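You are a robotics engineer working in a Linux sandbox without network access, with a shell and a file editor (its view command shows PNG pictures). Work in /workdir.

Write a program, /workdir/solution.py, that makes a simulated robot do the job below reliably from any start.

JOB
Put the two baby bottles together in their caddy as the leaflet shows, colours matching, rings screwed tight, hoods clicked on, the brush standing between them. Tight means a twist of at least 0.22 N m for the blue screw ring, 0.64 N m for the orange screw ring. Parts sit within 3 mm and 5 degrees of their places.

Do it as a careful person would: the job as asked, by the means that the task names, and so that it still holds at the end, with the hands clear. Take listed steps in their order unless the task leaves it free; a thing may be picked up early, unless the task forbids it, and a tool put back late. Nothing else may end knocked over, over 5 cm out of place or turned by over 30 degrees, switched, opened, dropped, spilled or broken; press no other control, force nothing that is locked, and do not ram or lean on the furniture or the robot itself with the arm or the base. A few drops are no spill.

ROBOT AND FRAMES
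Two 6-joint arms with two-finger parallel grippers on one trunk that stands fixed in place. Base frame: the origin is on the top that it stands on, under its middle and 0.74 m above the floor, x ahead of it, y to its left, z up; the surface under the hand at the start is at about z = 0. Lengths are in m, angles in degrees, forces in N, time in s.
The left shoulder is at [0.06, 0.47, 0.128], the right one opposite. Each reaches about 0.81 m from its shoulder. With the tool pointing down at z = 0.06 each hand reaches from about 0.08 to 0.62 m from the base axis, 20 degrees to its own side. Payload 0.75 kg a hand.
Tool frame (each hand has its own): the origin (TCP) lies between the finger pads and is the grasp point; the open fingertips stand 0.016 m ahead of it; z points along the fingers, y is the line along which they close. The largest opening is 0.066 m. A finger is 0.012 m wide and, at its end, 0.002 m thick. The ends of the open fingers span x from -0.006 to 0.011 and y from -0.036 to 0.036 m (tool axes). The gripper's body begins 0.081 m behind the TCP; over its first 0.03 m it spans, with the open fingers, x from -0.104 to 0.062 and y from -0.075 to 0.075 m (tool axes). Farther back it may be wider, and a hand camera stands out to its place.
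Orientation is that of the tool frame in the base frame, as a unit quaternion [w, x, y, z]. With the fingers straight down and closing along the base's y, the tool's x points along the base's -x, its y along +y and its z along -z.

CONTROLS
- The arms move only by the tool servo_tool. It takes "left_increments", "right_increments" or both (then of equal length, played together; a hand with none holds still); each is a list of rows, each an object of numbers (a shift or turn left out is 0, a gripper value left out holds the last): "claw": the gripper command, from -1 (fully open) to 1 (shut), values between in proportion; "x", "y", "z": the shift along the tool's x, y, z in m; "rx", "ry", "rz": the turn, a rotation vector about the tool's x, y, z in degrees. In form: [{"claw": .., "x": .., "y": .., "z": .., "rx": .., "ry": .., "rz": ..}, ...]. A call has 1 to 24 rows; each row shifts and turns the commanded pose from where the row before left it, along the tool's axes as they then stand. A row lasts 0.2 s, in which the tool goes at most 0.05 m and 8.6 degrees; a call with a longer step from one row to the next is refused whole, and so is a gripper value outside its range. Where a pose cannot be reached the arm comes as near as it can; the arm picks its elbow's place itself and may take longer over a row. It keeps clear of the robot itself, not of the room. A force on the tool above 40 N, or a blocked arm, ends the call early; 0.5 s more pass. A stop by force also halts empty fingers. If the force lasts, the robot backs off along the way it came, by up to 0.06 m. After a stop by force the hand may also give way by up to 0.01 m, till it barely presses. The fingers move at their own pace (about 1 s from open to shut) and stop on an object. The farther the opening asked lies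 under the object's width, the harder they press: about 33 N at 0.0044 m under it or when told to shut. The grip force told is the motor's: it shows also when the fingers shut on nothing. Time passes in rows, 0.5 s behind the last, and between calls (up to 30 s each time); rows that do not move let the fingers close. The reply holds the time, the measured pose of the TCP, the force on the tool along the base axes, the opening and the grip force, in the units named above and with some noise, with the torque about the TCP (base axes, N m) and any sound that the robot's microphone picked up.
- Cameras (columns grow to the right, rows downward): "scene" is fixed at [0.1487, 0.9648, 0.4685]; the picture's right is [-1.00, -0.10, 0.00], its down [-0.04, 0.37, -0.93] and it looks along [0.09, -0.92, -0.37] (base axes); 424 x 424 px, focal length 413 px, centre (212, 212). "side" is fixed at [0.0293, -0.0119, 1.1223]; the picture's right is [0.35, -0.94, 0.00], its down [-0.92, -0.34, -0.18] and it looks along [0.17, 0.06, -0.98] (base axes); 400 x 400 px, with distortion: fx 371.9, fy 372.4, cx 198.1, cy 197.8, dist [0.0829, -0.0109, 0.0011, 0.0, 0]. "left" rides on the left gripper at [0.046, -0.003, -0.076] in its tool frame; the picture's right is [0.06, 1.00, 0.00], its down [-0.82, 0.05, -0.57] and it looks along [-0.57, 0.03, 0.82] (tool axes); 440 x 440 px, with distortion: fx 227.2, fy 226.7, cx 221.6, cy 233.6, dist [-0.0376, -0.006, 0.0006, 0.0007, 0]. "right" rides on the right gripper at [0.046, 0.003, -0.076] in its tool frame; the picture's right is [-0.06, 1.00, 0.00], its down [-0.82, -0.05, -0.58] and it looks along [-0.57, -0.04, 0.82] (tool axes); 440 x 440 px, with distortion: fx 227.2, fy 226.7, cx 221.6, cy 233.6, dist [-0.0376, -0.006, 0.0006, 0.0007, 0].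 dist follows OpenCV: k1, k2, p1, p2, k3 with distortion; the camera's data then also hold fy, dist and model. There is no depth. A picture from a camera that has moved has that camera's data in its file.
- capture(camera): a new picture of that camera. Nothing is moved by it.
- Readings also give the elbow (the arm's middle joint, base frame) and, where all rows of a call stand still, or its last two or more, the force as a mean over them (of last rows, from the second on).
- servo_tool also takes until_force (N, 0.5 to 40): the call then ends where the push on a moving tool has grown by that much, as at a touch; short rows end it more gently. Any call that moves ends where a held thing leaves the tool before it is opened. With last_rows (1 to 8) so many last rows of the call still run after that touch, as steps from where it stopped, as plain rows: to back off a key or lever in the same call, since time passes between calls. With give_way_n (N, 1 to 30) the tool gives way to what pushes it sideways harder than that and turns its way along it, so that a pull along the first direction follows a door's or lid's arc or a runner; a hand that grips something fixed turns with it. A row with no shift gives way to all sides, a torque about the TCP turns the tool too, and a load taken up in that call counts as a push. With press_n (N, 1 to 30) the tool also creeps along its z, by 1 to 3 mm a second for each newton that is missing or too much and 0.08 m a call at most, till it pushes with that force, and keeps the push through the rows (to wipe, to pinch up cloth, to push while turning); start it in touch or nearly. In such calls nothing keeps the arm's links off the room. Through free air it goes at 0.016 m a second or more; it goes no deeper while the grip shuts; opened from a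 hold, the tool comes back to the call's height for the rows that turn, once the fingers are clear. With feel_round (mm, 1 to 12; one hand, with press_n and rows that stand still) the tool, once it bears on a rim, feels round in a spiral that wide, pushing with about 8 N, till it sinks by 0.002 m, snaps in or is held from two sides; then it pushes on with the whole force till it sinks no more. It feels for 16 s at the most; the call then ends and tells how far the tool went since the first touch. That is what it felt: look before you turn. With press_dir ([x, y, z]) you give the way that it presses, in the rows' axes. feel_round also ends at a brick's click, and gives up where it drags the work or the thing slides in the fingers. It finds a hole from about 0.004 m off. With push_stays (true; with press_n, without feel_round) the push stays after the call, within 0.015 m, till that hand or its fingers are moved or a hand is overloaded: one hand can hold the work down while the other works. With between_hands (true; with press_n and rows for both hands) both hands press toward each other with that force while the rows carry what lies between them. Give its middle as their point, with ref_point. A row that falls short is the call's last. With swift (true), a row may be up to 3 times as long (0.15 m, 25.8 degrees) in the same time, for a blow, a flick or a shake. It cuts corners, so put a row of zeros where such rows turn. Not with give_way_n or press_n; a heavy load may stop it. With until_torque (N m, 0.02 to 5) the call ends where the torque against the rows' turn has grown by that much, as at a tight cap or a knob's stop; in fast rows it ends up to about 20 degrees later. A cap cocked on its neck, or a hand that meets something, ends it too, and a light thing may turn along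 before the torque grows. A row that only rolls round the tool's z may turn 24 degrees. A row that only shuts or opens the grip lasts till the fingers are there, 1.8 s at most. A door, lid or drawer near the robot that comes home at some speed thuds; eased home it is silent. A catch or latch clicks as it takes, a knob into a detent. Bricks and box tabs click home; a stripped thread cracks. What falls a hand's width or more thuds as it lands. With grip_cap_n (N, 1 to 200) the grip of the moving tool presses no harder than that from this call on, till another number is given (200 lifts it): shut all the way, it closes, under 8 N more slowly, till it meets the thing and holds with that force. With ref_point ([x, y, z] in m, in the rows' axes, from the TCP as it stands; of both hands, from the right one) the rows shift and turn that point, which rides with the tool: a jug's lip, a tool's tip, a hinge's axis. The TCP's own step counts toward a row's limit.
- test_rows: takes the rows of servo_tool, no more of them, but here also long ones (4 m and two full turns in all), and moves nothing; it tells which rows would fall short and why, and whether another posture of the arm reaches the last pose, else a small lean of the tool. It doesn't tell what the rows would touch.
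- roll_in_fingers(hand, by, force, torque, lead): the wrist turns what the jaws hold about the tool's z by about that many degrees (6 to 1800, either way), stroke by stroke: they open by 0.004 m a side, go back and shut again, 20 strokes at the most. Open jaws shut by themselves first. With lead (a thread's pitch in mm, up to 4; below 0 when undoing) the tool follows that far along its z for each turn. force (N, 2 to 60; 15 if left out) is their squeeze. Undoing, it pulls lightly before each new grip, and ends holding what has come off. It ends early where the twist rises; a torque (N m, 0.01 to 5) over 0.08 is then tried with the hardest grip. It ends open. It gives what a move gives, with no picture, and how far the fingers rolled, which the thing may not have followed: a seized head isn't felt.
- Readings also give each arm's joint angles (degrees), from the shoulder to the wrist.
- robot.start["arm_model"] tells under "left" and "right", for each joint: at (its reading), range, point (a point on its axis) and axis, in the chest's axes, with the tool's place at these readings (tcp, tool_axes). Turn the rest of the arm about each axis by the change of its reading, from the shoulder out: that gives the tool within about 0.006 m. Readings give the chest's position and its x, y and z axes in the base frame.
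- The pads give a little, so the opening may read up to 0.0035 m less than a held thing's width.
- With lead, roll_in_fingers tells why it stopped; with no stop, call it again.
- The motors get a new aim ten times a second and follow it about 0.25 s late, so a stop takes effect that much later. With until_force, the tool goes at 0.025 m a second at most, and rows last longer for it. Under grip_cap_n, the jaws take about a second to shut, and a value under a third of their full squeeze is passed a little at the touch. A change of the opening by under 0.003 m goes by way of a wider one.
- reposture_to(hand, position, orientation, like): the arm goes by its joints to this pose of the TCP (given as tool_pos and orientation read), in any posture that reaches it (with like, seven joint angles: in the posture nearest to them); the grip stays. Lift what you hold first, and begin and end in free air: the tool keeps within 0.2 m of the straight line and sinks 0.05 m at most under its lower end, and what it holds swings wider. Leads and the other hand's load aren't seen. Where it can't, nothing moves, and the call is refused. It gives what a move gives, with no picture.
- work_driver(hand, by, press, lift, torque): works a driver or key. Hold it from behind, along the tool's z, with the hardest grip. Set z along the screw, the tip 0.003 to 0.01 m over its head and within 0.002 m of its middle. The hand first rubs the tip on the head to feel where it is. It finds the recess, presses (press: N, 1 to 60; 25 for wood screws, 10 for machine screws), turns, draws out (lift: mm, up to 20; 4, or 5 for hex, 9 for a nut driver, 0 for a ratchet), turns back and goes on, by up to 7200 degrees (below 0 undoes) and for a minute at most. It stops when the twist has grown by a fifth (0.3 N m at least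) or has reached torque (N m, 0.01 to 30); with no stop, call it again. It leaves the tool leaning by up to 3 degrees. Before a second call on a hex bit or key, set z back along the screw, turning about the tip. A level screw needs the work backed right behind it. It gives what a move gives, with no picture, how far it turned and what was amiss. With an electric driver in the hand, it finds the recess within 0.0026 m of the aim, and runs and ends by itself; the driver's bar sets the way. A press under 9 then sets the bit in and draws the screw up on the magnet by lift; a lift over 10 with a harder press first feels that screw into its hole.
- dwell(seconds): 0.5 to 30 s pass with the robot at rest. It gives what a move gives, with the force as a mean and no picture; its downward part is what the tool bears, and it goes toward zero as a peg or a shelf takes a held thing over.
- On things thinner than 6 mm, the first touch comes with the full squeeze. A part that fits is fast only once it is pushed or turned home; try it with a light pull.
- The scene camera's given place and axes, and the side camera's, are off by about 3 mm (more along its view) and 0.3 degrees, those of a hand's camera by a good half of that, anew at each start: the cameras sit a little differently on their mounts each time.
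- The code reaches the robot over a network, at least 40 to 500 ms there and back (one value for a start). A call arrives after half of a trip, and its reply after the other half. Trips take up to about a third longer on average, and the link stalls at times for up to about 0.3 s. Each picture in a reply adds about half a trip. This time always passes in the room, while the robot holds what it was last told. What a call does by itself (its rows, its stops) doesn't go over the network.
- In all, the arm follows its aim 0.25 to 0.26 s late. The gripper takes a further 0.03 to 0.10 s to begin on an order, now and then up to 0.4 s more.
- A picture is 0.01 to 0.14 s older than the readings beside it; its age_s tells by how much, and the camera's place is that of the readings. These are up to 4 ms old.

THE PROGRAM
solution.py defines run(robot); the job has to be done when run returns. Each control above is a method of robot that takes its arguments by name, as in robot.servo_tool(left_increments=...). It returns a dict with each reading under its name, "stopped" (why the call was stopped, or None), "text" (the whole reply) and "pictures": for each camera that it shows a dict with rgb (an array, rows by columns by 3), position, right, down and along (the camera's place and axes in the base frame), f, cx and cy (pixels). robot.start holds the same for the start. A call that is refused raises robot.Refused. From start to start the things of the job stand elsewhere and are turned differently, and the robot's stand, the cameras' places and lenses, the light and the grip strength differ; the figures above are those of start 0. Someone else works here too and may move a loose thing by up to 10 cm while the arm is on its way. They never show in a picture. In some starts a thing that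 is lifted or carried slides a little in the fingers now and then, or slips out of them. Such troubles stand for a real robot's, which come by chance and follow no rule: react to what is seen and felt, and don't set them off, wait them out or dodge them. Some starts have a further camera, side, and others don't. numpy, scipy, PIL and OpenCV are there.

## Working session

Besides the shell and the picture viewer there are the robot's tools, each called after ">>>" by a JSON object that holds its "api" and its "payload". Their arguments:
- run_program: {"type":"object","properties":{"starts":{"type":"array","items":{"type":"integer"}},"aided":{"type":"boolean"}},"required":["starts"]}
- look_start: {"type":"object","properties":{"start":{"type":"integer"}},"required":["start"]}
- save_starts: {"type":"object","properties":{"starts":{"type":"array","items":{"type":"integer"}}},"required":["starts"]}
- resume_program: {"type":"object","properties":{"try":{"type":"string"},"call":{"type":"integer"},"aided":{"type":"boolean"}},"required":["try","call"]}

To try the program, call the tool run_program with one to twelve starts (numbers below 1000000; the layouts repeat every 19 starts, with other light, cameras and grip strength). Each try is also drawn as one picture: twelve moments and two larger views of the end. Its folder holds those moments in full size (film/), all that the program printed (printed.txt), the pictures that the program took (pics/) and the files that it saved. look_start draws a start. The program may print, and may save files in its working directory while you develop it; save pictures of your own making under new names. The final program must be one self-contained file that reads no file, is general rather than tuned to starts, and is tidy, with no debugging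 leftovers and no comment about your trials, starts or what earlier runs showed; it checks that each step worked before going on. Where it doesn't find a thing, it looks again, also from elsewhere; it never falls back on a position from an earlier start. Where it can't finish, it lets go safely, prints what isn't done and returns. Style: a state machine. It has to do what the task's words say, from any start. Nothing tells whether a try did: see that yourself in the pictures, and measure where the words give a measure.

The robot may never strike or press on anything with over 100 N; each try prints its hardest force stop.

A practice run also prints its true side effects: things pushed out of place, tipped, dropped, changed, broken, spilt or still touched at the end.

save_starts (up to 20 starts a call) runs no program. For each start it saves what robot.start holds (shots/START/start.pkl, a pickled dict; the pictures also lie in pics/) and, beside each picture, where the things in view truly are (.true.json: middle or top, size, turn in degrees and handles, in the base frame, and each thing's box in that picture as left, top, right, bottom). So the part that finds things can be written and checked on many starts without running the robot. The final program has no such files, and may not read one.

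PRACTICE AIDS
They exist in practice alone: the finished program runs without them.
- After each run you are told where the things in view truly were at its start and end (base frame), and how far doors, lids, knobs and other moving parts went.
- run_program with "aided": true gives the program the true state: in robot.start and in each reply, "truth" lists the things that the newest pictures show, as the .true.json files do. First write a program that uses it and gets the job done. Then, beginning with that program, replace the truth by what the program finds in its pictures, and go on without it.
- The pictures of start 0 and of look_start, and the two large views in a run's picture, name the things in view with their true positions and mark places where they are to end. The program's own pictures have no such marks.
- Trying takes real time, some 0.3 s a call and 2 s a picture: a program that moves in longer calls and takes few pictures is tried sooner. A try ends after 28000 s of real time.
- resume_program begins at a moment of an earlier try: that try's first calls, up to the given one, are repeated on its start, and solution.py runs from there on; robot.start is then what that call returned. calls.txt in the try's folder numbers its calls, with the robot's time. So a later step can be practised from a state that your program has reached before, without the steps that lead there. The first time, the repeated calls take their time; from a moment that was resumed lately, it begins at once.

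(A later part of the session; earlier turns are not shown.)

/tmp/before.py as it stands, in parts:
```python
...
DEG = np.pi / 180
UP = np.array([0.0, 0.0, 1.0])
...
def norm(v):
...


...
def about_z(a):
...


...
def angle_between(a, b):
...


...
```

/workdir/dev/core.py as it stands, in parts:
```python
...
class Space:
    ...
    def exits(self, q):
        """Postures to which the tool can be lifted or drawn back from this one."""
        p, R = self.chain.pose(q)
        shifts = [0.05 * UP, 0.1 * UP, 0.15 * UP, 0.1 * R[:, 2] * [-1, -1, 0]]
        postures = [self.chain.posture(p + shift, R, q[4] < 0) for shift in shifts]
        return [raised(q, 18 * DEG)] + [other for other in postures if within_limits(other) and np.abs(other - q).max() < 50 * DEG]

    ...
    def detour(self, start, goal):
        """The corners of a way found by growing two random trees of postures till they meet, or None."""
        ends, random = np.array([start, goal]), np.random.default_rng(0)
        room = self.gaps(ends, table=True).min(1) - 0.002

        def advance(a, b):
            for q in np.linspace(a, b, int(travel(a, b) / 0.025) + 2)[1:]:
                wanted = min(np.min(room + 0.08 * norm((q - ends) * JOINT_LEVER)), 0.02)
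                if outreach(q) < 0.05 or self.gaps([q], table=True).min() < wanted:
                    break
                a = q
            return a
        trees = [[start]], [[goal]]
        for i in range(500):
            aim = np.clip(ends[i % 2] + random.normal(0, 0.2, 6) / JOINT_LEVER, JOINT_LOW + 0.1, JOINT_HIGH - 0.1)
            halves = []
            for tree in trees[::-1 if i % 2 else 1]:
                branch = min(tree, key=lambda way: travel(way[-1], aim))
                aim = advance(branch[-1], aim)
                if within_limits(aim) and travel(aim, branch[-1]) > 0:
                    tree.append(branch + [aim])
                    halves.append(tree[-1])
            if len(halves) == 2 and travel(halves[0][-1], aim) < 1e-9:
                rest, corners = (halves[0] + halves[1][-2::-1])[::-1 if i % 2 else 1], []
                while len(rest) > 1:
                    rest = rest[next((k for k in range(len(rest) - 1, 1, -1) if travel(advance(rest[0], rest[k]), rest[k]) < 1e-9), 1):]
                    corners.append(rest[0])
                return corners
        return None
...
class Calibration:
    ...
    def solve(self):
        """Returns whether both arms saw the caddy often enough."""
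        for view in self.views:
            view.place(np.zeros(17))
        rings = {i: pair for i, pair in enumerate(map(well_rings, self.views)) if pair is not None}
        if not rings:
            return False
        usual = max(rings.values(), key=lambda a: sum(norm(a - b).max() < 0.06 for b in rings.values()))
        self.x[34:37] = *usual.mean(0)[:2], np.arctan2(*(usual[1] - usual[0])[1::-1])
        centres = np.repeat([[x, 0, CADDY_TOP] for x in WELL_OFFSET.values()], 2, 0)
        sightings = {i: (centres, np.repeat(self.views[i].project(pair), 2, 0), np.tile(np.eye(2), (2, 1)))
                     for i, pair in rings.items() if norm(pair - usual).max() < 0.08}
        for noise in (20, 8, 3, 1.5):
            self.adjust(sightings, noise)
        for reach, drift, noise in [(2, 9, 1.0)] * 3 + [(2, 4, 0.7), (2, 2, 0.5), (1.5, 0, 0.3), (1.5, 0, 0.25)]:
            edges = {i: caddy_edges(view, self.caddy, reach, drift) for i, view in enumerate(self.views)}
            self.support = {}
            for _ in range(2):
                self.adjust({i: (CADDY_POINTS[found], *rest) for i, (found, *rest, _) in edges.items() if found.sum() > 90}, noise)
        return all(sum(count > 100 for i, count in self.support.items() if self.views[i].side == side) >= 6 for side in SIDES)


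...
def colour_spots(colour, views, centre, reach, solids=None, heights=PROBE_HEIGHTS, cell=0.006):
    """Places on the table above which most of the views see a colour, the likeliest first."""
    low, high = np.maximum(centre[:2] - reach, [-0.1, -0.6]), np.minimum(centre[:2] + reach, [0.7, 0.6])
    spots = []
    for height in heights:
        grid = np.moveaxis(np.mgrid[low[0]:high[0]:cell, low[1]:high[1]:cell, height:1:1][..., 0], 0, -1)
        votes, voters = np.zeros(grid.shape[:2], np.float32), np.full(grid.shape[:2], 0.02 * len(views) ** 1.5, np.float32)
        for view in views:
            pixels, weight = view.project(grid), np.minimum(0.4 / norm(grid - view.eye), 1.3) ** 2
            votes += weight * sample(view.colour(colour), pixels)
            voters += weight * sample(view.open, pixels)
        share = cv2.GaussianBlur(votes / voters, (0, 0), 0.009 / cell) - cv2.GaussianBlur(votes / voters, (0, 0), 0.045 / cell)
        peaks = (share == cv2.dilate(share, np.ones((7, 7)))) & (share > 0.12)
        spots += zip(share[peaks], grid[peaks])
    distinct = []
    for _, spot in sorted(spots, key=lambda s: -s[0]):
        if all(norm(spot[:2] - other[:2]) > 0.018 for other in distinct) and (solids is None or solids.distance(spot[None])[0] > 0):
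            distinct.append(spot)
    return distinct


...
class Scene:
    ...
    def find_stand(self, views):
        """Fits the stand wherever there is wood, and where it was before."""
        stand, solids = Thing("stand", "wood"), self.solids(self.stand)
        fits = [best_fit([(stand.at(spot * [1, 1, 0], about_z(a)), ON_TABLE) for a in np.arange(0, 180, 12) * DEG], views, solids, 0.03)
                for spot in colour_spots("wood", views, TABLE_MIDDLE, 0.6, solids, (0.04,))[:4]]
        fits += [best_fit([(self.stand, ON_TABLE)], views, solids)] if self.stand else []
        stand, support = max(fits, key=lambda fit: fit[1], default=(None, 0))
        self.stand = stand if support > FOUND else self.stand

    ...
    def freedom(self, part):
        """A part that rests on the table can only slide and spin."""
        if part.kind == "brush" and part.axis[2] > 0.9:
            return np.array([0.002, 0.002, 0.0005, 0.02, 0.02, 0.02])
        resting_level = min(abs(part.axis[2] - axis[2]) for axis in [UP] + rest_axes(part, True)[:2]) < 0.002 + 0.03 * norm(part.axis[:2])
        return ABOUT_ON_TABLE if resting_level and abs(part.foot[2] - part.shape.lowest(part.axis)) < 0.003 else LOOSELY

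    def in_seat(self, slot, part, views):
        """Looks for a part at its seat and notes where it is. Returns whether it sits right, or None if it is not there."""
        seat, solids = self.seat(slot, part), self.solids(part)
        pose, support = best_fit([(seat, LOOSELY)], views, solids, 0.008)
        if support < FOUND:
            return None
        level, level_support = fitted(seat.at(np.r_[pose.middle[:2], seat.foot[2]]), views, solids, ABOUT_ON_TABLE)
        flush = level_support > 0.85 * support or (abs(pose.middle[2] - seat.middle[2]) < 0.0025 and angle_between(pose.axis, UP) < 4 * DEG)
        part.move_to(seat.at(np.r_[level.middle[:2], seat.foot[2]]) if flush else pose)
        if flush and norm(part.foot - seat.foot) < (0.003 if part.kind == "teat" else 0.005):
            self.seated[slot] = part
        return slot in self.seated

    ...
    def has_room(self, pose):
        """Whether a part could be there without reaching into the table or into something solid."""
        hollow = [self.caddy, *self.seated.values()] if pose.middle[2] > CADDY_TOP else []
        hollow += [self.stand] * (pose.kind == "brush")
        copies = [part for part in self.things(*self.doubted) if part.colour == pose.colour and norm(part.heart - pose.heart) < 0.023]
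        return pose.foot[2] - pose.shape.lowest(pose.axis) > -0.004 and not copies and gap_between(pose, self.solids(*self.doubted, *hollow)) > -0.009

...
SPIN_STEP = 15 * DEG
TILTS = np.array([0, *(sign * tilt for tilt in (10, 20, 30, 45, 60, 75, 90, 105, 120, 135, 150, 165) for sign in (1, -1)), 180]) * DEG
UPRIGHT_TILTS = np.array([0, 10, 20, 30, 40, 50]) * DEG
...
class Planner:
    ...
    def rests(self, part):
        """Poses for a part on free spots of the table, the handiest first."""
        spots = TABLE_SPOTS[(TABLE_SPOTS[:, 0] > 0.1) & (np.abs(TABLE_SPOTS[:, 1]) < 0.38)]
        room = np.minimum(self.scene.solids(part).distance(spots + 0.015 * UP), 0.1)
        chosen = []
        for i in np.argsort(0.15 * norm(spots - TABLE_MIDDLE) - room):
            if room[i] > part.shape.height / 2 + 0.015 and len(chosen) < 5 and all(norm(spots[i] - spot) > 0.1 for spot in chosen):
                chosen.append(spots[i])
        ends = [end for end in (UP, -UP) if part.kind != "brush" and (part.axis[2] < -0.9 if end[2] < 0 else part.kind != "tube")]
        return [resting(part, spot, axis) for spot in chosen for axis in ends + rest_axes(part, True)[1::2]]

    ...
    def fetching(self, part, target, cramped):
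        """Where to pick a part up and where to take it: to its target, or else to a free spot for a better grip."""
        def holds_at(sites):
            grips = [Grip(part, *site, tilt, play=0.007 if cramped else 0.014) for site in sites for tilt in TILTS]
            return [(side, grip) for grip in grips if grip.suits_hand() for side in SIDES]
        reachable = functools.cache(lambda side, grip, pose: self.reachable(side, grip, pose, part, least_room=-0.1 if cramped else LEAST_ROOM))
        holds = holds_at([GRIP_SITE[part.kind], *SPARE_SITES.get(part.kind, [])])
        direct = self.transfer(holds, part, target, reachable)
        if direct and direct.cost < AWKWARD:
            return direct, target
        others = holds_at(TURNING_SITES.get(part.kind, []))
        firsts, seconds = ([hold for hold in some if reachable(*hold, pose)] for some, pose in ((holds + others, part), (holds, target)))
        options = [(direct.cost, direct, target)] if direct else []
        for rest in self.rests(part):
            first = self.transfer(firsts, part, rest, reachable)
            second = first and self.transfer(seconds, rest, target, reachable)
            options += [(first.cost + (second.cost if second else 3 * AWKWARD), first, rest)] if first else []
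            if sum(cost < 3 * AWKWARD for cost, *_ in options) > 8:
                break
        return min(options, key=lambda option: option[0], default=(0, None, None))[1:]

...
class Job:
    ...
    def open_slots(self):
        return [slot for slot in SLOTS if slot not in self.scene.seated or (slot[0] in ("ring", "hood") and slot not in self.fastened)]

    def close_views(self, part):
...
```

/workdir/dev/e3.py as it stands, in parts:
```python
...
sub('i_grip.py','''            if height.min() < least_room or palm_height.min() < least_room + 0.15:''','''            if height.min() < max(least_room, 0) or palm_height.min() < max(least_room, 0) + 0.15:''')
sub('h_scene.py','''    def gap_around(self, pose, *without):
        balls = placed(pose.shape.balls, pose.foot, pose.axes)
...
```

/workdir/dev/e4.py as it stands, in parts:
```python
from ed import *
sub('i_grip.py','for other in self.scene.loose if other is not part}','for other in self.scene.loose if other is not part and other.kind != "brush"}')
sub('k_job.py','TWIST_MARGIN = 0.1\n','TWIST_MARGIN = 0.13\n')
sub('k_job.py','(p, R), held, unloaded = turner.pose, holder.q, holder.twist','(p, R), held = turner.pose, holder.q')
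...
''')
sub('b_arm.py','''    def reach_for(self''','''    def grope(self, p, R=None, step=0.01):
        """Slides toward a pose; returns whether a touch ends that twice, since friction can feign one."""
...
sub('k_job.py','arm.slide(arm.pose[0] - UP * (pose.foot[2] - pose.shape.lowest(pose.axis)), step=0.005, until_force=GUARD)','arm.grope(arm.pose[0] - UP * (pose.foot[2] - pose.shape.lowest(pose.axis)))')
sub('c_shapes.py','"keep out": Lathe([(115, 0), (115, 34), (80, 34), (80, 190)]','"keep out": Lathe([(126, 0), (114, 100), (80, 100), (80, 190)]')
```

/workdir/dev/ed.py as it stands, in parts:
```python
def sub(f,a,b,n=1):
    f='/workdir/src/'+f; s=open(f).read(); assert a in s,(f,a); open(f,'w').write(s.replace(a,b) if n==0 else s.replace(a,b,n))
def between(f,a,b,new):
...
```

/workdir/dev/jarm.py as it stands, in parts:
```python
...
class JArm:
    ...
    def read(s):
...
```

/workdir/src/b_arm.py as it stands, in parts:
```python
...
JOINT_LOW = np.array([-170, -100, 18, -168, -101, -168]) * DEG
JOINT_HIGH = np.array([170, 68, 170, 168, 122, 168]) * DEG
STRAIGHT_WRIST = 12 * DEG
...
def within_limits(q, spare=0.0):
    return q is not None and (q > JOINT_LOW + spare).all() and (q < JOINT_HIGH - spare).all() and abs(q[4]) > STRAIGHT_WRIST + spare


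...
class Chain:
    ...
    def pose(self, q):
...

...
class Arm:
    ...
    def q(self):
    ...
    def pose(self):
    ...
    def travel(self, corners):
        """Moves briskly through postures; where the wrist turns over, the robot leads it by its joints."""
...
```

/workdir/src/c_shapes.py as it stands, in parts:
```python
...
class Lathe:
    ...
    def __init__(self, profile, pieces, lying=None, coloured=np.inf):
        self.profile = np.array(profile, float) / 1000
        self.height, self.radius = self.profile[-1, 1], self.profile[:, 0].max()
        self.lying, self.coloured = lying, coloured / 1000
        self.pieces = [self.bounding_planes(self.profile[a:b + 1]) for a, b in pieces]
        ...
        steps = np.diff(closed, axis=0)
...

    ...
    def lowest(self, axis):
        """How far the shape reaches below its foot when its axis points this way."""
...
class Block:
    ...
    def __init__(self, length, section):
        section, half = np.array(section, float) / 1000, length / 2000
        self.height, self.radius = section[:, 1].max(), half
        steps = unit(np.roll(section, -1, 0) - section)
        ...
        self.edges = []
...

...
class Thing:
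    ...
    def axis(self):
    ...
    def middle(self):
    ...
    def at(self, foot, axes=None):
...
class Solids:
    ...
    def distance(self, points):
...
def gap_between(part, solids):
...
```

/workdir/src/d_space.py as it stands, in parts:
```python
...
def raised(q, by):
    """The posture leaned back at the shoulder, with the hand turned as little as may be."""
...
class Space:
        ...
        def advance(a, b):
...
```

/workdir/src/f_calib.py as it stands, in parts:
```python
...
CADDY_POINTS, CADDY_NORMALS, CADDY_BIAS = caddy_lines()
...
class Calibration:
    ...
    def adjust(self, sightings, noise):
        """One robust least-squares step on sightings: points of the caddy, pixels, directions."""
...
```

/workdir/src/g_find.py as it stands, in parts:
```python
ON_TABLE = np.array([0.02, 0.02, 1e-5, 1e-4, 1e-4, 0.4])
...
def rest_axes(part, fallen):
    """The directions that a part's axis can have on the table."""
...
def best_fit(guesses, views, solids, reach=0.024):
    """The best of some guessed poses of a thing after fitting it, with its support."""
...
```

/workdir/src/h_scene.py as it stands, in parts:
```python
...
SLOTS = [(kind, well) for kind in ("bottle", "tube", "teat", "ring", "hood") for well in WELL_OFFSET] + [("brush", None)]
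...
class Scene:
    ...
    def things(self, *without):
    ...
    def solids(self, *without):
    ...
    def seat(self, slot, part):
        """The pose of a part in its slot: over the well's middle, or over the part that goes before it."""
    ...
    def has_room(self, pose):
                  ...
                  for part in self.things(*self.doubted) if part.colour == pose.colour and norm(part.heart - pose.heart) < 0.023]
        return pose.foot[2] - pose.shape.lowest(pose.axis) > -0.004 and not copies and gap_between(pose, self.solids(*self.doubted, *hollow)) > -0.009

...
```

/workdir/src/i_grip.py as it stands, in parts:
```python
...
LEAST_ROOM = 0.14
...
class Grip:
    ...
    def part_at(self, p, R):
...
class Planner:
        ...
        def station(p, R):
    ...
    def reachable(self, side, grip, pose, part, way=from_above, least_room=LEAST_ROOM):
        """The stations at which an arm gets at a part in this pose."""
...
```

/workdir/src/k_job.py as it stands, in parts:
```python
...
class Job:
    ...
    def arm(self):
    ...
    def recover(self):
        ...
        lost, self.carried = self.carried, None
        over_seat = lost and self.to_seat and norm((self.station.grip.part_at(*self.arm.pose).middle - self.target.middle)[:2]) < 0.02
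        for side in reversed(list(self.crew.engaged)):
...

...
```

```bash
cd /workdir/dev; cat > e2.py <<'EOF'
from ed import *
import re
def resub(f,a,b):
    """replace, ignoring differences in white space"""
    f='/workdir/src/'+f; s=open(f).read(); pat=r'\s+'.join(map(re.escape,a.split())); assert len(re.findall(pat,s))==1,(f,a)
    open(f,'w').write(re.sub(pat,lambda m:b,s))
resub('b_arm.py','return q is not None and (q > JOINT_LOW + spare).all() and (q < JOINT_HIGH - spare).all() and abs(q[4]) > STRAIGHT_WRIST + spare',
 'return q is not None and np.minimum(q - JOINT_LOW, JOINT_HIGH - q).min() > spare and abs(q[4]) > STRAIGHT_WRIST + spare')
resub('d_space.py','return [raised(q, 18 * DEG)] + [other for other in postures if within_limits(other) and np.abs(other - q).max() < 50 * DEG]',
 '''nearby = [other for other in postures if within_limits(other) and np.abs(other - q).max() < 50 * DEG]
        return [raised(q, 18 * DEG)] + nearby''')
resub('d_space.py','rest = rest[next((k for k in range(len(rest) - 1, 1, -1) if travel(advance(rest[0], rest[k]), rest[k]) < 1e-9), 1):]',
 '''shortcuts = (k for k in range(len(rest) - 1, 1, -1) if travel(advance(rest[0], rest[k]), rest[k]) < 1e-9)
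                    rest = rest[next(shortcuts, 1):]''')
resub('f_calib.py','self.adjust({i: (CADDY_POINTS[found], *rest) for i, (found, *rest, _) in edges.items() if found.sum() > 90}, noise)',
 '''usable = {i: (CADDY_POINTS[found], *rest) for i, (found, *rest, _) in edges.items() if found.sum() > 90}
                self.adjust(usable, noise)''')
resub('g_find.py','if all(norm(spot[:2] - other[:2]) > 0.018 for other in distinct) and (solids is None or solids.distance(spot[None])[0] > 0):',
 '''apart = all(norm(spot[:2] - other[:2]) > 0.018 for other in distinct)
        if apart and (solids is None or solids.distance(spot[None])[0] > 0):''')
resub('h_scene.py','''fits = [best_fit([(stand.at(spot * [1, 1, 0], about_z(a)), ON_TABLE) for a in np.arange(0, 180, 12) * DEG], views, solids, 0.03)''',
 '''turns = [about_z(a) for a in np.arange(0, 180, 12) * DEG]
        fits = [best_fit([(stand.at(spot * [1, 1, 0], axes), ON_TABLE) for axes in turns], views, solids, 0.03)''')
resub('h_scene.py','resting_level = min(abs(part.axis[2] - axis[2]) for axis in [UP] + rest_axes(part, True)[:2]) < 0.002 + 0.03 * norm(part.axis[:2])',
 '''off_level = min(abs(part.axis[2] - axis[2]) for axis in [UP] + rest_axes(part, True)[:2])
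        resting_level = off_level < 0.002 + 0.03 * norm(part.axis[:2])''')
resub('h_scene.py','flush = level_support > 0.85 * support or (abs(pose.middle[2] - seat.middle[2]) < 0.0025 and angle_between(pose.axis, UP) < 4 * DEG)',
 '''upright = abs(pose.middle[2] - seat.middle[2]) < 0.0025 and angle_between(pose.axis, UP) < 4 * DEG
        flush = upright or level_support > 0.85 * support''')
resub('h_scene.py','copies = [part for part in self.things(*self.doubted) if part.colour == pose.colour and norm(part.heart - pose.heart) < 0.023]',
 '''copies = [part for part in self.things(*self.doubted)
                  if part.colour == pose.colour and norm(part.heart - pose.heart) < 0.023]''')
resub('h_scene.py','return pose.foot[2] - pose.shape.lowest(pose.axis) > -0.004 and not copies and gap_between(pose, self.solids(*self.doubted, *hollow)) > -0.009',
 '''above_table = pose.foot[2] - pose.shape.lowest(pose.axis) > -0.004
        return above_table and not copies and gap_between(pose, self.solids(*self.doubted, *hollow)) > -0.009''')
resub('i_grip.py','TILTS = np.array([0, *(sign * tilt for tilt in (10, 20, 30, 45, 60, 75, 90, 105, 120, 135, 150, 165) for sign in (1, -1)), 180]) * DEG',
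 'TILTS = np.array([0, *(sign * tilt for tilt in (10, 20, *range(30, 180, 15)) for sign in (1, -1)), 180]) * DEG')
resub('i_grip.py','if room[i] > part.shape.height / 2 + 0.015 and len(chosen) < 5 and all(norm(spots[i] - spot) > 0.1 for spot in chosen):',
 '''apart = all(norm(spots[i] - spot) > 0.1 for spot in chosen)
            if apart and room[i] > part.shape.height / 2 + 0.015 and len(chosen) < 5:''')
resub('i_grip.py','reachable = functools.cache(lambda side, grip, pose: self.reachable(side, grip, pose, part, least_room=-0.1 if cramped else LEAST_ROOM))',
 'reachable = functools.cache(functools.partial(self.reachable, part=part, least_room=-0.1 if cramped else LEAST_ROOM))')
resub('k_job.py','return [slot for slot in SLOTS if slot not in self.scene.seated or (slot[0] in ("ring", "hood") and slot not in self.fastened)]',
 '''return [slot for slot in SLOTS
                if slot not in self.scene.seated or (slot[0] in ("ring", "hood") and slot not in self.fastened)]''')
resub('k_job.py','over_seat = lost and self.to_seat and norm((self.station.grip.part_at(*self.arm.pose).middle - self.target.middle)[:2]) < 0.02',
 '''last_held = lost and self.station.grip.part_at(*self.arm.pose)
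        over_seat = lost and self.to_seat and norm((last_held.middle - self.target.middle)[:2]) < 0.02''')
sub('c_shapes.py','self.height, self.radius = self.profile[-1, 1], self.profile[:, 0].max()','self.height = self.profile[-1, 1]')
sub('c_shapes.py','self.height, self.radius = section[:, 1].max(), half','self.height = section[:, 1].max()')
EOF
python3 e2.py; sh build.sh; export OMP_NUM_THREADS=1 OPENBLAS_NUM_THREADS=1; python3 -c "
import core,numpy as np,importlib.util as u
s=u.spec_from_file_location('b','/tmp/before.py'); b=u.module_from_spec(s); s.loader.exec_module(b); print(np.allclose(b.TILTS,core.TILTS))"; awk 'length>130' core.py; grep -n "\.radius\b" core.py; (timeout 400 python3 t31.py 6 > /tmp/s1.txt 2>&1 & timeout 400 python3 t38.py 036_start63 > /tmp/s2.txt 2>&1; wait); tail -n 8 /tmp/s1.txt /tmp/s2.txt | cut -c1-200
```

```text
True
==> /tmp/s1.txt <==
6 ok 640 2931 98

==> /tmp/s2.txt <==
036_start63 True 27s [1, 1, 2, 1, 1, 2, 1, 1, 2, 1, 1]
```

```bash
cd /workdir; cp dev/core.py solution.py; mkdir -p keep; cp solution.py keep/v1.py; python3 -c "import solution; print(solution.run)"; md5sum solution.py
```

```text
<function run at 0x7f43bb307920>
e72fabfd893555a4db062ff80ca562cb  solution.py
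```

>>> {"api": "run_program", "payload": {"starts": [100,101,102,103,104,105,106,107,108,109,110,111]}}

```text
start 100: the program ran to its end; ended at 1032 s after 545 calls; force stops 0; side effects: none; picture: runs/037_start100/film.png
truly, at the start (base frame, m): bottle caddy middle [0.217, -0.097, 0.015], turned -93.0 degrees; blue feeding bottle middle [0.338, 0.093, 0.059], turned -110.0 degrees; green vent tube middle [0.255, 0.065, 0.038], turned 74.0 degrees; bottle teat middle [0.247, 0.197, 0.022], turned -96.0 degrees; orange feeding bottle middle [0.4, -0.301, 0.059], turned -61.0 degrees; green vent tube middle [0.328, 0.005, 0.038], turned -89.0 degrees; bottle teat middle [0.032, -0.229, 0.022], turned -122.0 degrees; teat brush middle [0.382, -0.162, 0.082], turned -77.0 degrees; blue screw ring middle [0.152, 0.206, 0.014], turned 95.0 degrees; blue bottle hood middle [0.385, 0.202, 0.025], turned 163.0 degrees; orange screw ring middle [0.181, -0.335, 0.014], turned 61.0 degrees; orange bottle hood middle [0.299, -0.333, 0.025], turned -41.0 degrees; drip stand middle [0.382, -0.162, 0.035], turned -77.0 degrees; leaflet middle [0.544, -0.026, 0.133], turned -90.0 degrees
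truly, at the end (base frame, m): bottle caddy middle [0.218, -0.098, 0.015], turned -94.0 degrees; blue feeding bottle middle [0.223, -0.031, 0.067], turned 157.0 degrees; green vent tube middle [0.223, -0.031, 0.102], turned 6.0 degrees; bottle teat middle [0.223, -0.032, 0.157], turned -122.0 degrees; orange feeding bottle middle [0.214, -0.165, 0.067], turned 75.0 degrees; green vent tube middle [0.213, -0.165, 0.102], turned 0.0 degrees; bottle teat middle [0.214, -0.164, 0.157], turned -50.0 degrees; teat brush middle [0.218, -0.098, 0.084], turned -108.0 degrees; blue screw ring middle [0.223, -0.031, 0.129], turned -39.0 degrees; blue bottle hood middle [0.223, -0.031, 0.16], turned 147.0 degrees; orange screw ring middle [0.214, -0.165, 0.129], turned -75.0 degrees; orange bottle hood middle [0.214, -0.165, 0.16], turned -18.0 degrees; drip stand middle [0.382, -0.162, 0.035], turned -77.0 degrees; mug middle [0.59, -0.65, 0.048], turned -82.0 degrees
approach: the blue ring is not where it was
The job is done.

start 101: the program ran to its end; ended at 955 s after 513 calls; force stops 0; side effects: none; picture: runs/037_start101/film.png
truly, at the start (base frame, m): bottle caddy middle [0.181, -0.005, 0.015], turned -94.0 degrees; blue feeding bottle middle [0.357, 0.148, 0.059], turned -53.0 degrees; green vent tube middle [0.291, -0.082, 0.05], turned 176.0 degrees; bottle teat middle [0.089, 0.027, 0.022], turned -89.0 degrees; orange feeding bottle middle [0.239, -0.182, 0.059], turned 47.0 degrees; green vent tube middle [0.401, 0.007, 0.038], turned 124.0 degrees; bottle teat middle [0.343, -0.208, 0.022], turned 172.0 degrees; teat brush middle [0.293, 0.001, 0.082], turned -76.0 degrees; blue screw ring middle [0.112, 0.293, 0.014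], turned 99.0 degrees; blue bottle hood middle [0.376, 0.243, 0.025], turned 30.0 degrees; orange screw ring middle [0.172, -0.311, 0.014], turned 77.0 degrees; orange bottle hood middle [0.31, -0.303, 0.025], turned 113.0 degrees; drip stand middle [0.293, 0.001, 0.035], turned -76.0 degrees; leaflet middle [0.523, -0.026, 0.133], turned -92.0 degrees
truly, at the end (base frame, m): bottle caddy middle [0.181, -0.005, 0.015], turned -94.0 degrees; blue feeding bottle middle [0.185, 0.062, 0.067], turned -158.0 degrees; green vent tube middle [0.177, -0.073, 0.102], turned 88.0 degrees; bottle teat middle [0.185, 0.062, 0.157], turned -141.0 degrees; orange feeding bottle middle [0.177, -0.073, 0.067], turned -30.0 degrees; green vent tube middle [0.185, 0.062, 0.102], turned -41.0 degrees; bottle teat middle [0.176, -0.073, 0.157], turned 6.0 degrees; teat brush middle [0.181, -0.005, 0.084], turned -106.0 degrees; blue screw ring middle [0.185, 0.062, 0.129], turned -52.0 degrees; blue bottle hood middle [0.185, 0.062, 0.16], turned -5.0 degrees; orange screw ring middle [0.177, -0.073, 0.129], turned 92.0 degrees; orange bottle hood middle [0.177, -0.073, 0.16], turned 41.0 degrees; mug middle [0.54, -0.55, 0.048], turned -82.0 degrees
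check_seat: the green tube does not sit in its place
The job is done.

start 102: the program ran to its end; ended at 903 s after 472 calls; force stops 0; side effects: none; picture: runs/037_start102/film.png
truly, at the start (base frame, m): bottle caddy middle [0.23, 0.031, 0.015], turned -90.0 degrees; blue feeding bottle middle [0.305, 0.217, 0.059], turned -100.0 degrees; green vent tube middle [0.301, 0.115, 0.014], turned 46.0 degrees; bottle teat middle [0.381, 0.307, 0.022], turned -85.0 degrees; orange feeding bottle middle [0.32, -0.088, 0.059], turned -97.0 degrees; green vent tube middle [0.109, 0.222, 0.038], turned -92.0 degrees; bottle teat middle [0.355, -0.197, 0.022], turned 9.0 degrees; teat brush middle [0.364, 0.048, 0.082], turned -104.0 degrees; blue screw ring middle [0.151, 0.322, 0.014], turned 100.0 degrees; blue bottle hood middle [0.274, 0.365, 0.025], turned 101.0 degrees; orange screw ring middle [0.121, -0.14, 0.014], turned -57.0 degrees; orange bottle hood middle [0.277, -0.247, 0.025], turned 104.0 degrees; drip stand middle [0.364, 0.048, 0.035], turned -104.0 degrees; leaflet middle [0.564, 0.102, 0.133], turned -88.0 degrees
truly, at the end (base frame, m): bottle caddy middle [0.23, 0.031, 0.015], turned -90.0 degrees; blue feeding bottle middle [0.23, 0.1, 0.067], turned 163.0 degrees; green vent tube middle [0.23, -0.038, 0.102], turned -149.0 degrees; bottle teat middle [0.23, 0.1, 0.157], turned 161.0 degrees; orange feeding bottle middle [0.229, -0.037, 0.067], turned -171.0 degrees; green vent tube middle [0.23, 0.1, 0.102], turned -161.0 degrees; bottle teat middle [0.23, -0.038, 0.157], turned -68.0 degrees; teat brush middle [0.229, 0.031, 0.084], turned -147.0 degrees; blue screw ring middle [0.23, 0.1, 0.129], turned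 -49.0 degrees; blue bottle hood middle [0.23, 0.1, 0.16], turned 70.0 degrees; orange screw ring middle [0.229, -0.037, 0.129], turned 34.0 degrees; orange bottle hood middle [0.229, -0.037, 0.16], turned 108.0 degrees; mug middle [0.59, -0.5, 0.048], turned -82.0 degrees
grasp: the fingers did not close on the green tube
recover: left arm: stopped in row 2 (left hand): the held thing left the tool
The job is done.

start 103: the program ran to its end; ended at 1011 s after 464 calls; force stops 0; side effects: none; picture: runs/037_start103/film.png
truly, at the start (base frame, m): bottle caddy middle [0.271, -0.022, 0.015], turned -89.0 degrees; blue feeding bottle middle [0.379, 0.062, 0.059], turned -118.0 degrees; green vent tube middle [0.41, -0.03, 0.05], turned 34.0 degrees; bottle teat middle [0.126, 0.213, 0.022], turned -92.0 degrees; orange feeding bottle middle [0.443, -0.237, 0.059], turned -118.0 degrees; green vent tube middle [0.459, 0.181, 0.038], turned 5.0 degrees; bottle teat middle [0.42, -0.343, 0.022], turned 27.0 degrees; teat brush middle [0.424, -0.1, 0.082], turned -106.0 degrees; blue screw ring middle [0.282, 0.153, 0.014], turned 79.0 degrees; blue bottle hood middle [0.238, 0.243, 0.025], turned 101.0 degrees; orange screw ring middle [0.222, -0.225, 0.014], turned -43.0 degrees; orange bottle hood middle [0.297, -0.327, 0.025], turned 75.0 degrees; drip stand middle [0.424, -0.1, 0.035], turned -106.0 degrees; leaflet middle [0.617, -0.001, 0.133], turned -92.0 degrees
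truly, at the end (base frame, m): bottle caddy middle [0.272, -0.023, 0.015], turned -90.0 degrees; blue feeding bottle middle [0.272, 0.044, 0.067], turned 144.0 degrees; green vent tube middle [0.272, -0.09, 0.102], turned -85.0 degrees; bottle teat middle [0.272, 0.043, 0.157], turned 138.0 degrees; orange feeding bottle middle [0.273, -0.091, 0.067], turned -174.0 degrees; green vent tube middle [0.271, 0.044, 0.102], turned -109.0 degrees; bottle teat middle [0.273, -0.091, 0.157], turned -28.0 degrees; teat brush middle [0.272, -0.024, 0.084], turned -47.0 degrees; blue screw ring middle [0.272, 0.044, 0.129], turned -172.0 degrees; blue bottle hood middle [0.272, 0.044, 0.16], turned 114.0 degrees; orange screw ring middle [0.273, -0.091, 0.129], turned 51.0 degrees; orange bottle hood middle [0.273, -0.091, 0.16], turned 70.0 degrees
approach: the orange hood is not where it was
The job is done.

start 104: the program ran to its end; ended at 804 s after 481 calls; force stops 0; side effects: none; picture: runs/037_start104/film.png
truly, at the start (base frame, m): bottle caddy middle [0.24, -0.01, 0.015], turned -80.0 degrees; blue feeding bottle middle [0.406, 0.189, 0.059], turned 21.0 degrees; green vent tube middle [0.413, 0.072, 0.038], turned 176.0 degrees; bottle teat middle [0.219, 0.158, 0.022], turned -133.0 degrees; orange feeding bottle middle [0.358, -0.195, 0.059], turned -50.0 degrees; green vent tube middle [0.119, -0.273, 0.038], turned 164.0 degrees; bottle teat middle [0.017, -0.139, 0.022], turned -78.0 degrees; teat brush middle [0.355, 0.0, 0.082], turned -90.0 degrees; blue screw ring middle [0.125, 0.191, 0.014], turned -43.0 degrees; blue bottle hood middle [0.302, 0.315, 0.025], turned 59.0 degrees; orange screw ring middle [0.203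, -0.304, 0.014], turned -31.0 degrees; orange bottle hood middle [0.299, -0.311, 0.025], turned 113.0 degrees; drip stand middle [0.355, 0.0, 0.035], turned -90.0 degrees; leaflet middle [0.581, 0.052, 0.133], turned -90.0 degrees
truly, at the end (base frame, m): bottle caddy middle [0.239, -0.01, 0.015], turned -80.0 degrees; blue feeding bottle middle [0.229, 0.057, 0.067], turned -91.0 degrees; green vent tube middle [0.229, 0.057, 0.102], turned 59.0 degrees; bottle teat middle [0.228, 0.057, 0.157], turned 156.0 degrees; orange feeding bottle middle [0.251, -0.077, 0.067], turned -121.0 degrees; green vent tube middle [0.251, -0.077, 0.102], turned 51.0 degrees; bottle teat middle [0.251, -0.077, 0.157], turned 140.0 degrees; teat brush middle [0.24, -0.011, 0.084], turned -42.0 degrees; blue screw ring middle [0.229, 0.057, 0.129], turned 72.0 degrees; blue bottle hood middle [0.229, 0.057, 0.16], turned 39.0 degrees; orange screw ring middle [0.251, -0.077, 0.129], turned 69.0 degrees; orange bottle hood middle [0.251, -0.077, 0.16], turned 125.0 degrees; mug middle [0.59, -0.55, 0.048], turned -82.0 degrees
The job is done.

start 105: the program ran to its end; ended at 836 s after 451 calls; force stops 0; side effects: none; picture: runs/037_start105/film.png
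truly, at the start (base frame, m): bottle caddy middle [0.229, -0.048, 0.015], turned -96.0 degrees; blue feeding bottle middle [0.412, 0.124, 0.059], turned -78.0 degrees; green vent tube middle [0.39, -0.309, 0.038], turned 7.0 degrees; bottle teat middle [0.286, 0.145, 0.022], turned 3.0 degrees; orange feeding bottle middle [0.276, -0.221, 0.059], turned 69.0 degrees; green vent tube middle [0.409, -0.139, 0.038], turned -36.0 degrees; bottle teat middle [0.113, -0.123, 0.022], turned 93.0 degrees; teat brush middle [0.389, -0.037, 0.082], turned -92.0 degrees; blue screw ring middle [0.078, 0.132, 0.014], turned -76.0 degrees; blue bottle hood middle [0.242, 0.249, 0.025], turned 78.0 degrees; orange screw ring middle [0.144, -0.336, 0.014], turned 171.0 degrees; orange bottle hood middle [0.243, -0.363, 0.025], turned 39.0 degrees; drip stand middle [0.389, -0.037, 0.035], turned -92.0 degrees; leaflet middle [0.577, -0.039, 0.133], turned -88.0 degrees
truly, at the end (base frame, m): bottle caddy middle [0.228, -0.05, 0.015], turned -96.0 degrees; blue feeding bottle middle [0.235, 0.018, 0.067], turned -175.0 degrees; green vent tube middle [0.221, -0.118, 0.102], turned -50.0 degrees; bottle teat middle [0.235, 0.017, 0.157], turned -95.0 degrees; orange feeding bottle middle [0.221, -0.118, 0.067], turned -6.0 degrees; green vent tube middle [0.235, 0.018, 0.102], turned -110.0 degrees; bottle teat middle [0.22, -0.118, 0.157], turned -9.0 degrees; teat brush middle [0.229, -0.05, 0.084], turned -45.0 degrees; blue screw ring middle [0.235, 0.018, 0.129], turned 56.0 degrees; blue bottle hood middle [0.235, 0.018, 0.16], turned 134.0 degrees; orange screw ring middle [0.221, -0.118, 0.129], turned 157.0 degrees; orange bottle hood middle [0.221, -0.118, 0.16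], turned 75.0 degrees; mug middle [0.59, -0.6, 0.048], turned -82.0 degrees
The job is done.

start 106: the program ran to its end; ended at 912 s after 467 calls; force stops 0; side effects: none; picture: runs/037_start106/film.png
truly, at the start (base frame, m): bottle caddy middle [0.251, -0.027, 0.015], turned -96.0 degrees; blue feeding bottle middle [0.433, 0.15, 0.059], turned -100.0 degrees; green vent tube middle [0.462, -0.097, 0.038], turned -104.0 degrees; bottle teat middle [0.287, 0.248, 0.022], turned -28.0 degrees; orange feeding bottle middle [0.379, -0.249, 0.059], turned -144.0 degrees; green vent tube middle [0.391, -0.159, 0.038], turned -149.0 degrees; bottle teat middle [0.103, -0.263, 0.022], turned -163.0 degrees; teat brush middle [0.366, -0.019, 0.082], turned -93.0 degrees; blue screw ring middle [0.344, 0.159, 0.014], turned 113.0 degrees; blue bottle hood middle [0.406, 0.274, 0.025], turned -169.0 degrees; orange screw ring middle [0.251, -0.277, 0.014], turned -158.0 degrees; orange bottle hood middle [0.439, -0.351, 0.025], turned 87.0 degrees; drip stand middle [0.366, -0.019, 0.035], turned -93.0 degrees; leaflet middle [0.626, -0.077, 0.133], turned -89.0 degrees
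truly, at the end (base frame, m): bottle caddy middle [0.251, -0.027, 0.015], turned -96.0 degrees; blue feeding bottle middle [0.259, 0.041, 0.067], turned 153.0 degrees; green vent tube middle [0.259, 0.04, 0.102], turned -156.0 degrees; bottle teat middle [0.259, 0.04, 0.157], turned -124.0 degrees; orange feeding bottle middle [0.244, -0.095, 0.067], turned 162.0 degrees; green vent tube middle [0.243, -0.095, 0.102], turned 139.0 degrees; bottle teat middle [0.244, -0.095, 0.157], turned 99.0 degrees; teat brush middle [0.251, -0.027, 0.084], turned -60.0 degrees; blue screw ring middle [0.259, 0.041, 0.129], turned -159.0 degrees; blue bottle hood middle [0.259, 0.041, 0.16], turned 173.0 degrees; orange screw ring middle [0.244, -0.095, 0.129], turned -31.0 degrees; orange bottle hood middle [0.244, -0.095, 0.16], turned 120.0 degrees
The job is done.

start 107: the program ran to its end; ended at 951 s after 475 calls; force stops 0; side effects: none; picture: runs/037_start107/film.png
truly, at the start (base frame, m): bottle caddy middle [0.29, 0.03, 0.015], turned -101.0 degrees; blue feeding bottle middle [0.427, 0.146, 0.059], turned -104.0 degrees; green vent tube middle [0.309, -0.204, 0.038], turned -13.0 degrees; bottle teat middle [0.113, 0.144, 0.022], turned -93.0 degrees; orange feeding bottle middle [0.408, -0.18, 0.059], turned -128.0 degrees; green vent tube middle [0.441, 0.051, 0.014], turned -166.0 degrees; bottle teat middle [0.322, -0.286, 0.022], turned -174.0 degrees; teat brush middle [0.427, -0.018, 0.082], turned -74.0 degrees; blue screw ring middle [0.257, 0.221, 0.014], turned 14.0 degrees; blue bottle hood middle [0.283, 0.321, 0.025], turned -37.0 degrees; orange screw ring middle [0.156, -0.214, 0.014], turned 98.0 degrees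; orange bottle hood middle [0.246, -0.299, 0.025], turned 102.0 degrees; drip stand middle [0.427, -0.018, 0.035], turned -74.0 degrees; leaflet middle [0.611, 0.002, 0.133], turned -89.0 degrees
truly, at the end (base frame, m): bottle caddy middle [0.29, 0.031, 0.015], turned -101.0 degrees; blue feeding bottle middle [0.303, 0.099, 0.067], turned 161.0 degrees; green vent tube middle [0.278, -0.035, 0.102], turned -87.0 degrees; bottle teat middle [0.303, 0.098, 0.157], turned -158.0 degrees; orange feeding bottle middle [0.277, -0.035, 0.067], turned 160.0 degrees; green vent tube middle [0.303, 0.099, 0.102], turned -159.0 degrees; bottle teat middle [0.277, -0.035, 0.157], turned 85.0 degrees; teat brush middle [0.29, 0.031, 0.084], turned -42.0 degrees; blue screw ring middle [0.303, 0.099, 0.128], turned 118.0 degrees; blue bottle hood middle [0.303, 0.099, 0.16], turned -53.0 degrees; orange screw ring middle [0.277, -0.035, 0.129], turned 173.0 degrees; orange bottle hood middle [0.277, -0.035, 0.16], turned 46.0 degrees
The job is done.

start 108: the program ran to its end; ended at 1157 s after 540 calls; force stops 0; side effects: none; picture: runs/037_start108/film.png
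truly, at the start (base frame, m): bottle caddy middle [0.185, 0.028, 0.015], turned -91.0 degrees; blue feeding bottle middle [0.335, 0.236, 0.059], turned 74.0 degrees; green vent tube middle [0.347, 0.346, 0.038], turned 140.0 degrees; bottle teat middle [0.138, 0.199, 0.022], turned -152.0 degrees; orange feeding bottle middle [0.297, -0.119, 0.059], turned -119.0 degrees; green vent tube middle [0.073, -0.091, 0.038], turned 180.0 degrees; bottle teat middle [0.184, -0.355, 0.022], turned -5.0 degrees; teat brush middle [0.317, 0.089, 0.082], turned -95.0 degrees; blue screw ring middle [0.058, 0.231, 0.014], turned -79.0 degrees; blue bottle hood middle [0.243, 0.382, 0.025], turned 96.0 degrees; orange screw ring middle [0.128, -0.204, 0.014], turned -154.0 degrees; orange bottle hood middle [0.291, -0.25, 0.025], turned 61.0 degrees; leaflet middle [0.499, -0.041, 0.133], turned -100.0 degrees; drip stand middle [0.317, 0.089, 0.035], turned -95.0 degrees
truly, at the end (base frame, m): bottle caddy middle [0.185, 0.027, 0.015], turned -91.0 degrees; blue feeding bottle middle [0.186, 0.094, 0.067], turned 62.0 degrees; green vent tube middle [0.186, 0.094, 0.102], turned -119.0 degrees; bottle teat middle [0.186, 0.095, 0.157], turned 134.0 degrees; orange feeding bottle middle [0.184, -0.04, 0.067], turned 166.0 degrees; green vent tube middle [0.184, -0.041, 0.102], turned 72.0 degrees; bottle teat middle [0.184, -0.041, 0.157], turned 54.0 degrees; teat brush middle [0.185, 0.026, 0.084], turned -117.0 degrees; blue screw ring middle [0.186, 0.094, 0.129], turned -89.0 degrees; blue bottle hood middle [0.186, 0.094, 0.16], turned -96.0 degrees; orange screw ring middle [0.184, -0.04, 0.129], turned -75.0 degrees; orange bottle hood middle [0.184, -0.04,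 0.16], turned 79.0 degrees; mug middle [0.54, -0.5, 0.048], turned -82.0 degrees
carry: left arm: stopped in row 9 (left hand): the held thing left the tool
carry: left arm: stopped in row 1 (left hand): the held thing left the tool
The job is done.

start 109: the program ran to its end; ended at 872 s after 467 calls; force stops 0; side effects: none; picture: runs/037_start109/film.png
truly, at the start (base frame, m): bottle caddy middle [0.223, -0.056, 0.015], turned -86.0 degrees; blue feeding bottle middle [0.372, 0.142, 0.059], turned -71.0 degrees; green vent tube middle [0.358, -0.092, 0.05], turned 154.0 degrees; bottle teat middle [0.17, 0.135, 0.022], turned -66.0 degrees; orange feeding bottle middle [0.426, -0.238, 0.059], turned -24.0 degrees; green vent tube middle [0.257, 0.15, 0.038], turned 70.0 degrees; bottle teat middle [0.112, -0.046, 0.022], turned -5.0 degrees; teat brush middle [0.359, -0.007, 0.082], turned -69.0 degrees; blue screw ring middle [0.171, 0.223, 0.014], turned 81.0 degrees; blue bottle hood middle [0.262, 0.246, 0.025], turned 55.0 degrees; orange screw ring middle [0.325, -0.257, 0.014], turned 122.0 degrees; orange bottle hood middle [0.339, -0.377, 0.025], turned 46.0 degrees; drip stand middle [0.359, -0.007, 0.035], turned -69.0 degrees; leaflet middle [0.584, -0.036, 0.133], turned -91.0 degrees
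truly, at the end (base frame, m): bottle caddy middle [0.223, -0.057, 0.015], turned -86.0 degrees; blue feeding bottle middle [0.218, 0.01, 0.067], turned -169.0 degrees; green vent tube middle [0.228, -0.125, 0.102], turned 84.0 degrees; bottle teat middle [0.218, 0.01, 0.157], turned -119.0 degrees; orange feeding bottle middle [0.228, -0.125, 0.067], turned -81.0 degrees; green vent tube middle [0.219, 0.01, 0.102], turned -2.0 degrees; bottle teat middle [0.228, -0.126, 0.157], turned -111.0 degrees; teat brush middle [0.223, -0.057, 0.084], turned -55.0 degrees; blue screw ring middle [0.218, 0.01, 0.128], turned -146.0 degrees; blue bottle hood middle [0.218, 0.01, 0.16], turned 43.0 degrees; orange screw ring middle [0.228, -0.125, 0.129], turned -107.0 degrees; orange bottle hood middle [0.228, -0.125, 0.16], turned 75.0 degrees; mug middle [0.59, -0.6, 0.048], turned -82.0 degrees
The job is done.

start 110: the program ran to its end; ended at 920 s after 476 calls; force stops 0; side effects: none; picture: runs/037_start110/film.png
truly, at the start (base frame, m): bottle caddy middle [0.277, -0.043, 0.015], turned -89.0 degrees; blue feeding bottle middle [0.354, 0.122, 0.059], turned -72.0 degrees; green vent tube middle [0.435, 0.029, 0.038], turned 6.0 degrees; bottle teat middle [0.11, 0.146, 0.022], turned -9.0 degrees; orange feeding bottle middle [0.333, -0.253, 0.059], turned -74.0 degrees; green vent tube middle [0.224, -0.232, 0.038], turned 22.0 degrees; bottle teat middle [0.082, -0.064, 0.022], turned -140.0 degrees; teat brush middle [0.405, -0.027, 0.082], turned -62.0 degrees; blue screw ring middle [0.271, 0.261, 0.014], turned 113.0 degrees; blue bottle hood middle [0.451, 0.161, 0.025], turned 123.0 degrees; orange screw ring middle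 [0.127, -0.282, 0.014], turned 179.0 degrees; orange bottle hood middle [0.26, -0.357, 0.025], turned 96.0 degrees; drip stand middle [0.405, -0.027, 0.035], turned -62.0 degrees; leaflet middle [0.632, -0.106, 0.133], turned -89.0 degrees
truly, at the end (base frame, m): bottle caddy middle [0.276, -0.043, 0.015], turned -89.0 degrees; blue feeding bottle middle [0.274, 0.026, 0.067], turned -167.0 degrees; green vent tube middle [0.274, 0.027, 0.102], turned -105.0 degrees; bottle teat middle [0.274, 0.027, 0.157], turned 28.0 degrees; orange feeding bottle middle [0.277, -0.11, 0.067], turned -148.0 degrees; green vent tube middle [0.277, -0.11, 0.102], turned -67.0 degrees; bottle teat middle [0.278, -0.11, 0.157], turned 102.0 degrees; teat brush middle [0.276, -0.043, 0.084], turned -30.0 degrees; blue screw ring middle [0.274, 0.026, 0.128], turned -161.0 degrees; blue bottle hood middle [0.274, 0.026, 0.16], turned 124.0 degrees; orange screw ring middle [0.277, -0.11, 0.129], turned -118.0 degrees; orange bottle hood middle [0.277, -0.11, 0.16], turned 113.0 degrees
The job is done.

start 111: the program ran to its end; ended at 880 s after 482 calls; force stops 0; side effects: none; picture: runs/037_start111/film.png
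truly, at the start (base frame, m): bottle caddy middle [0.285, -0.05, 0.015], turned -90.0 degrees; blue feeding bottle middle [0.353, 0.123, 0.059], turned -67.0 degrees; green vent tube middle [0.417, -0.093, 0.05], turned 52.0 degrees; bottle teat middle [0.128, -0.145, 0.022], turned 99.0 degrees; orange feeding bottle middle [0.38, -0.204, 0.059], turned -68.0 degrees; green vent tube middle [0.203, -0.04, 0.038], turned -108.0 degrees; bottle teat middle [0.177, -0.311, 0.022], turned 133.0 degrees; teat brush middle [0.427, -0.028, 0.082], turned -67.0 degrees; blue screw ring middle [0.186, 0.159, 0.014], turned 75.0 degrees; blue bottle hood middle [0.242, 0.261, 0.025], turned 74.0 degrees; orange screw ring middle [0.268, -0.274, 0.014], turned -90.0 degrees; orange bottle hood middle [0.306, -0.386, 0.025], turned 76.0 degrees; drip stand middle [0.427, -0.028, 0.035], turned -67.0 degrees; leaflet middle [0.612, 0.062, 0.133], turned -89.0 degrees
truly, at the end (base frame, m): bottle caddy middle [0.285, -0.05, 0.015], turned -90.0 degrees; blue feeding bottle middle [0.285, 0.018, 0.067], turned -92.0 degrees; green vent tube middle [0.285, -0.118, 0.102], turned 24.0 degrees; bottle teat middle [0.285, 0.019, 0.157], turned -101.0 degrees; orange feeding bottle middle [0.286, -0.118, 0.067], turned -144.0 degrees; green vent tube middle [0.285, 0.018, 0.102], turned 140.0 degrees; bottle teat middle [0.285, -0.118, 0.157], turned 70.0 degrees; teat brush middle [0.285, -0.05, 0.084], turned -80.0 degrees; blue screw ring middle [0.285, 0.018, 0.129], turned 68.0 degrees; blue bottle hood middle [0.285, 0.018, 0.16], turned 134.0 degrees; orange screw ring middle [0.286, -0.118, 0.129], turned -96.0 degrees; orange bottle hood middle [0.286, -0.118,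 0.16], turned -115.0 degrees
put_down: the orange ring does not go down to its place
The job is done.
```

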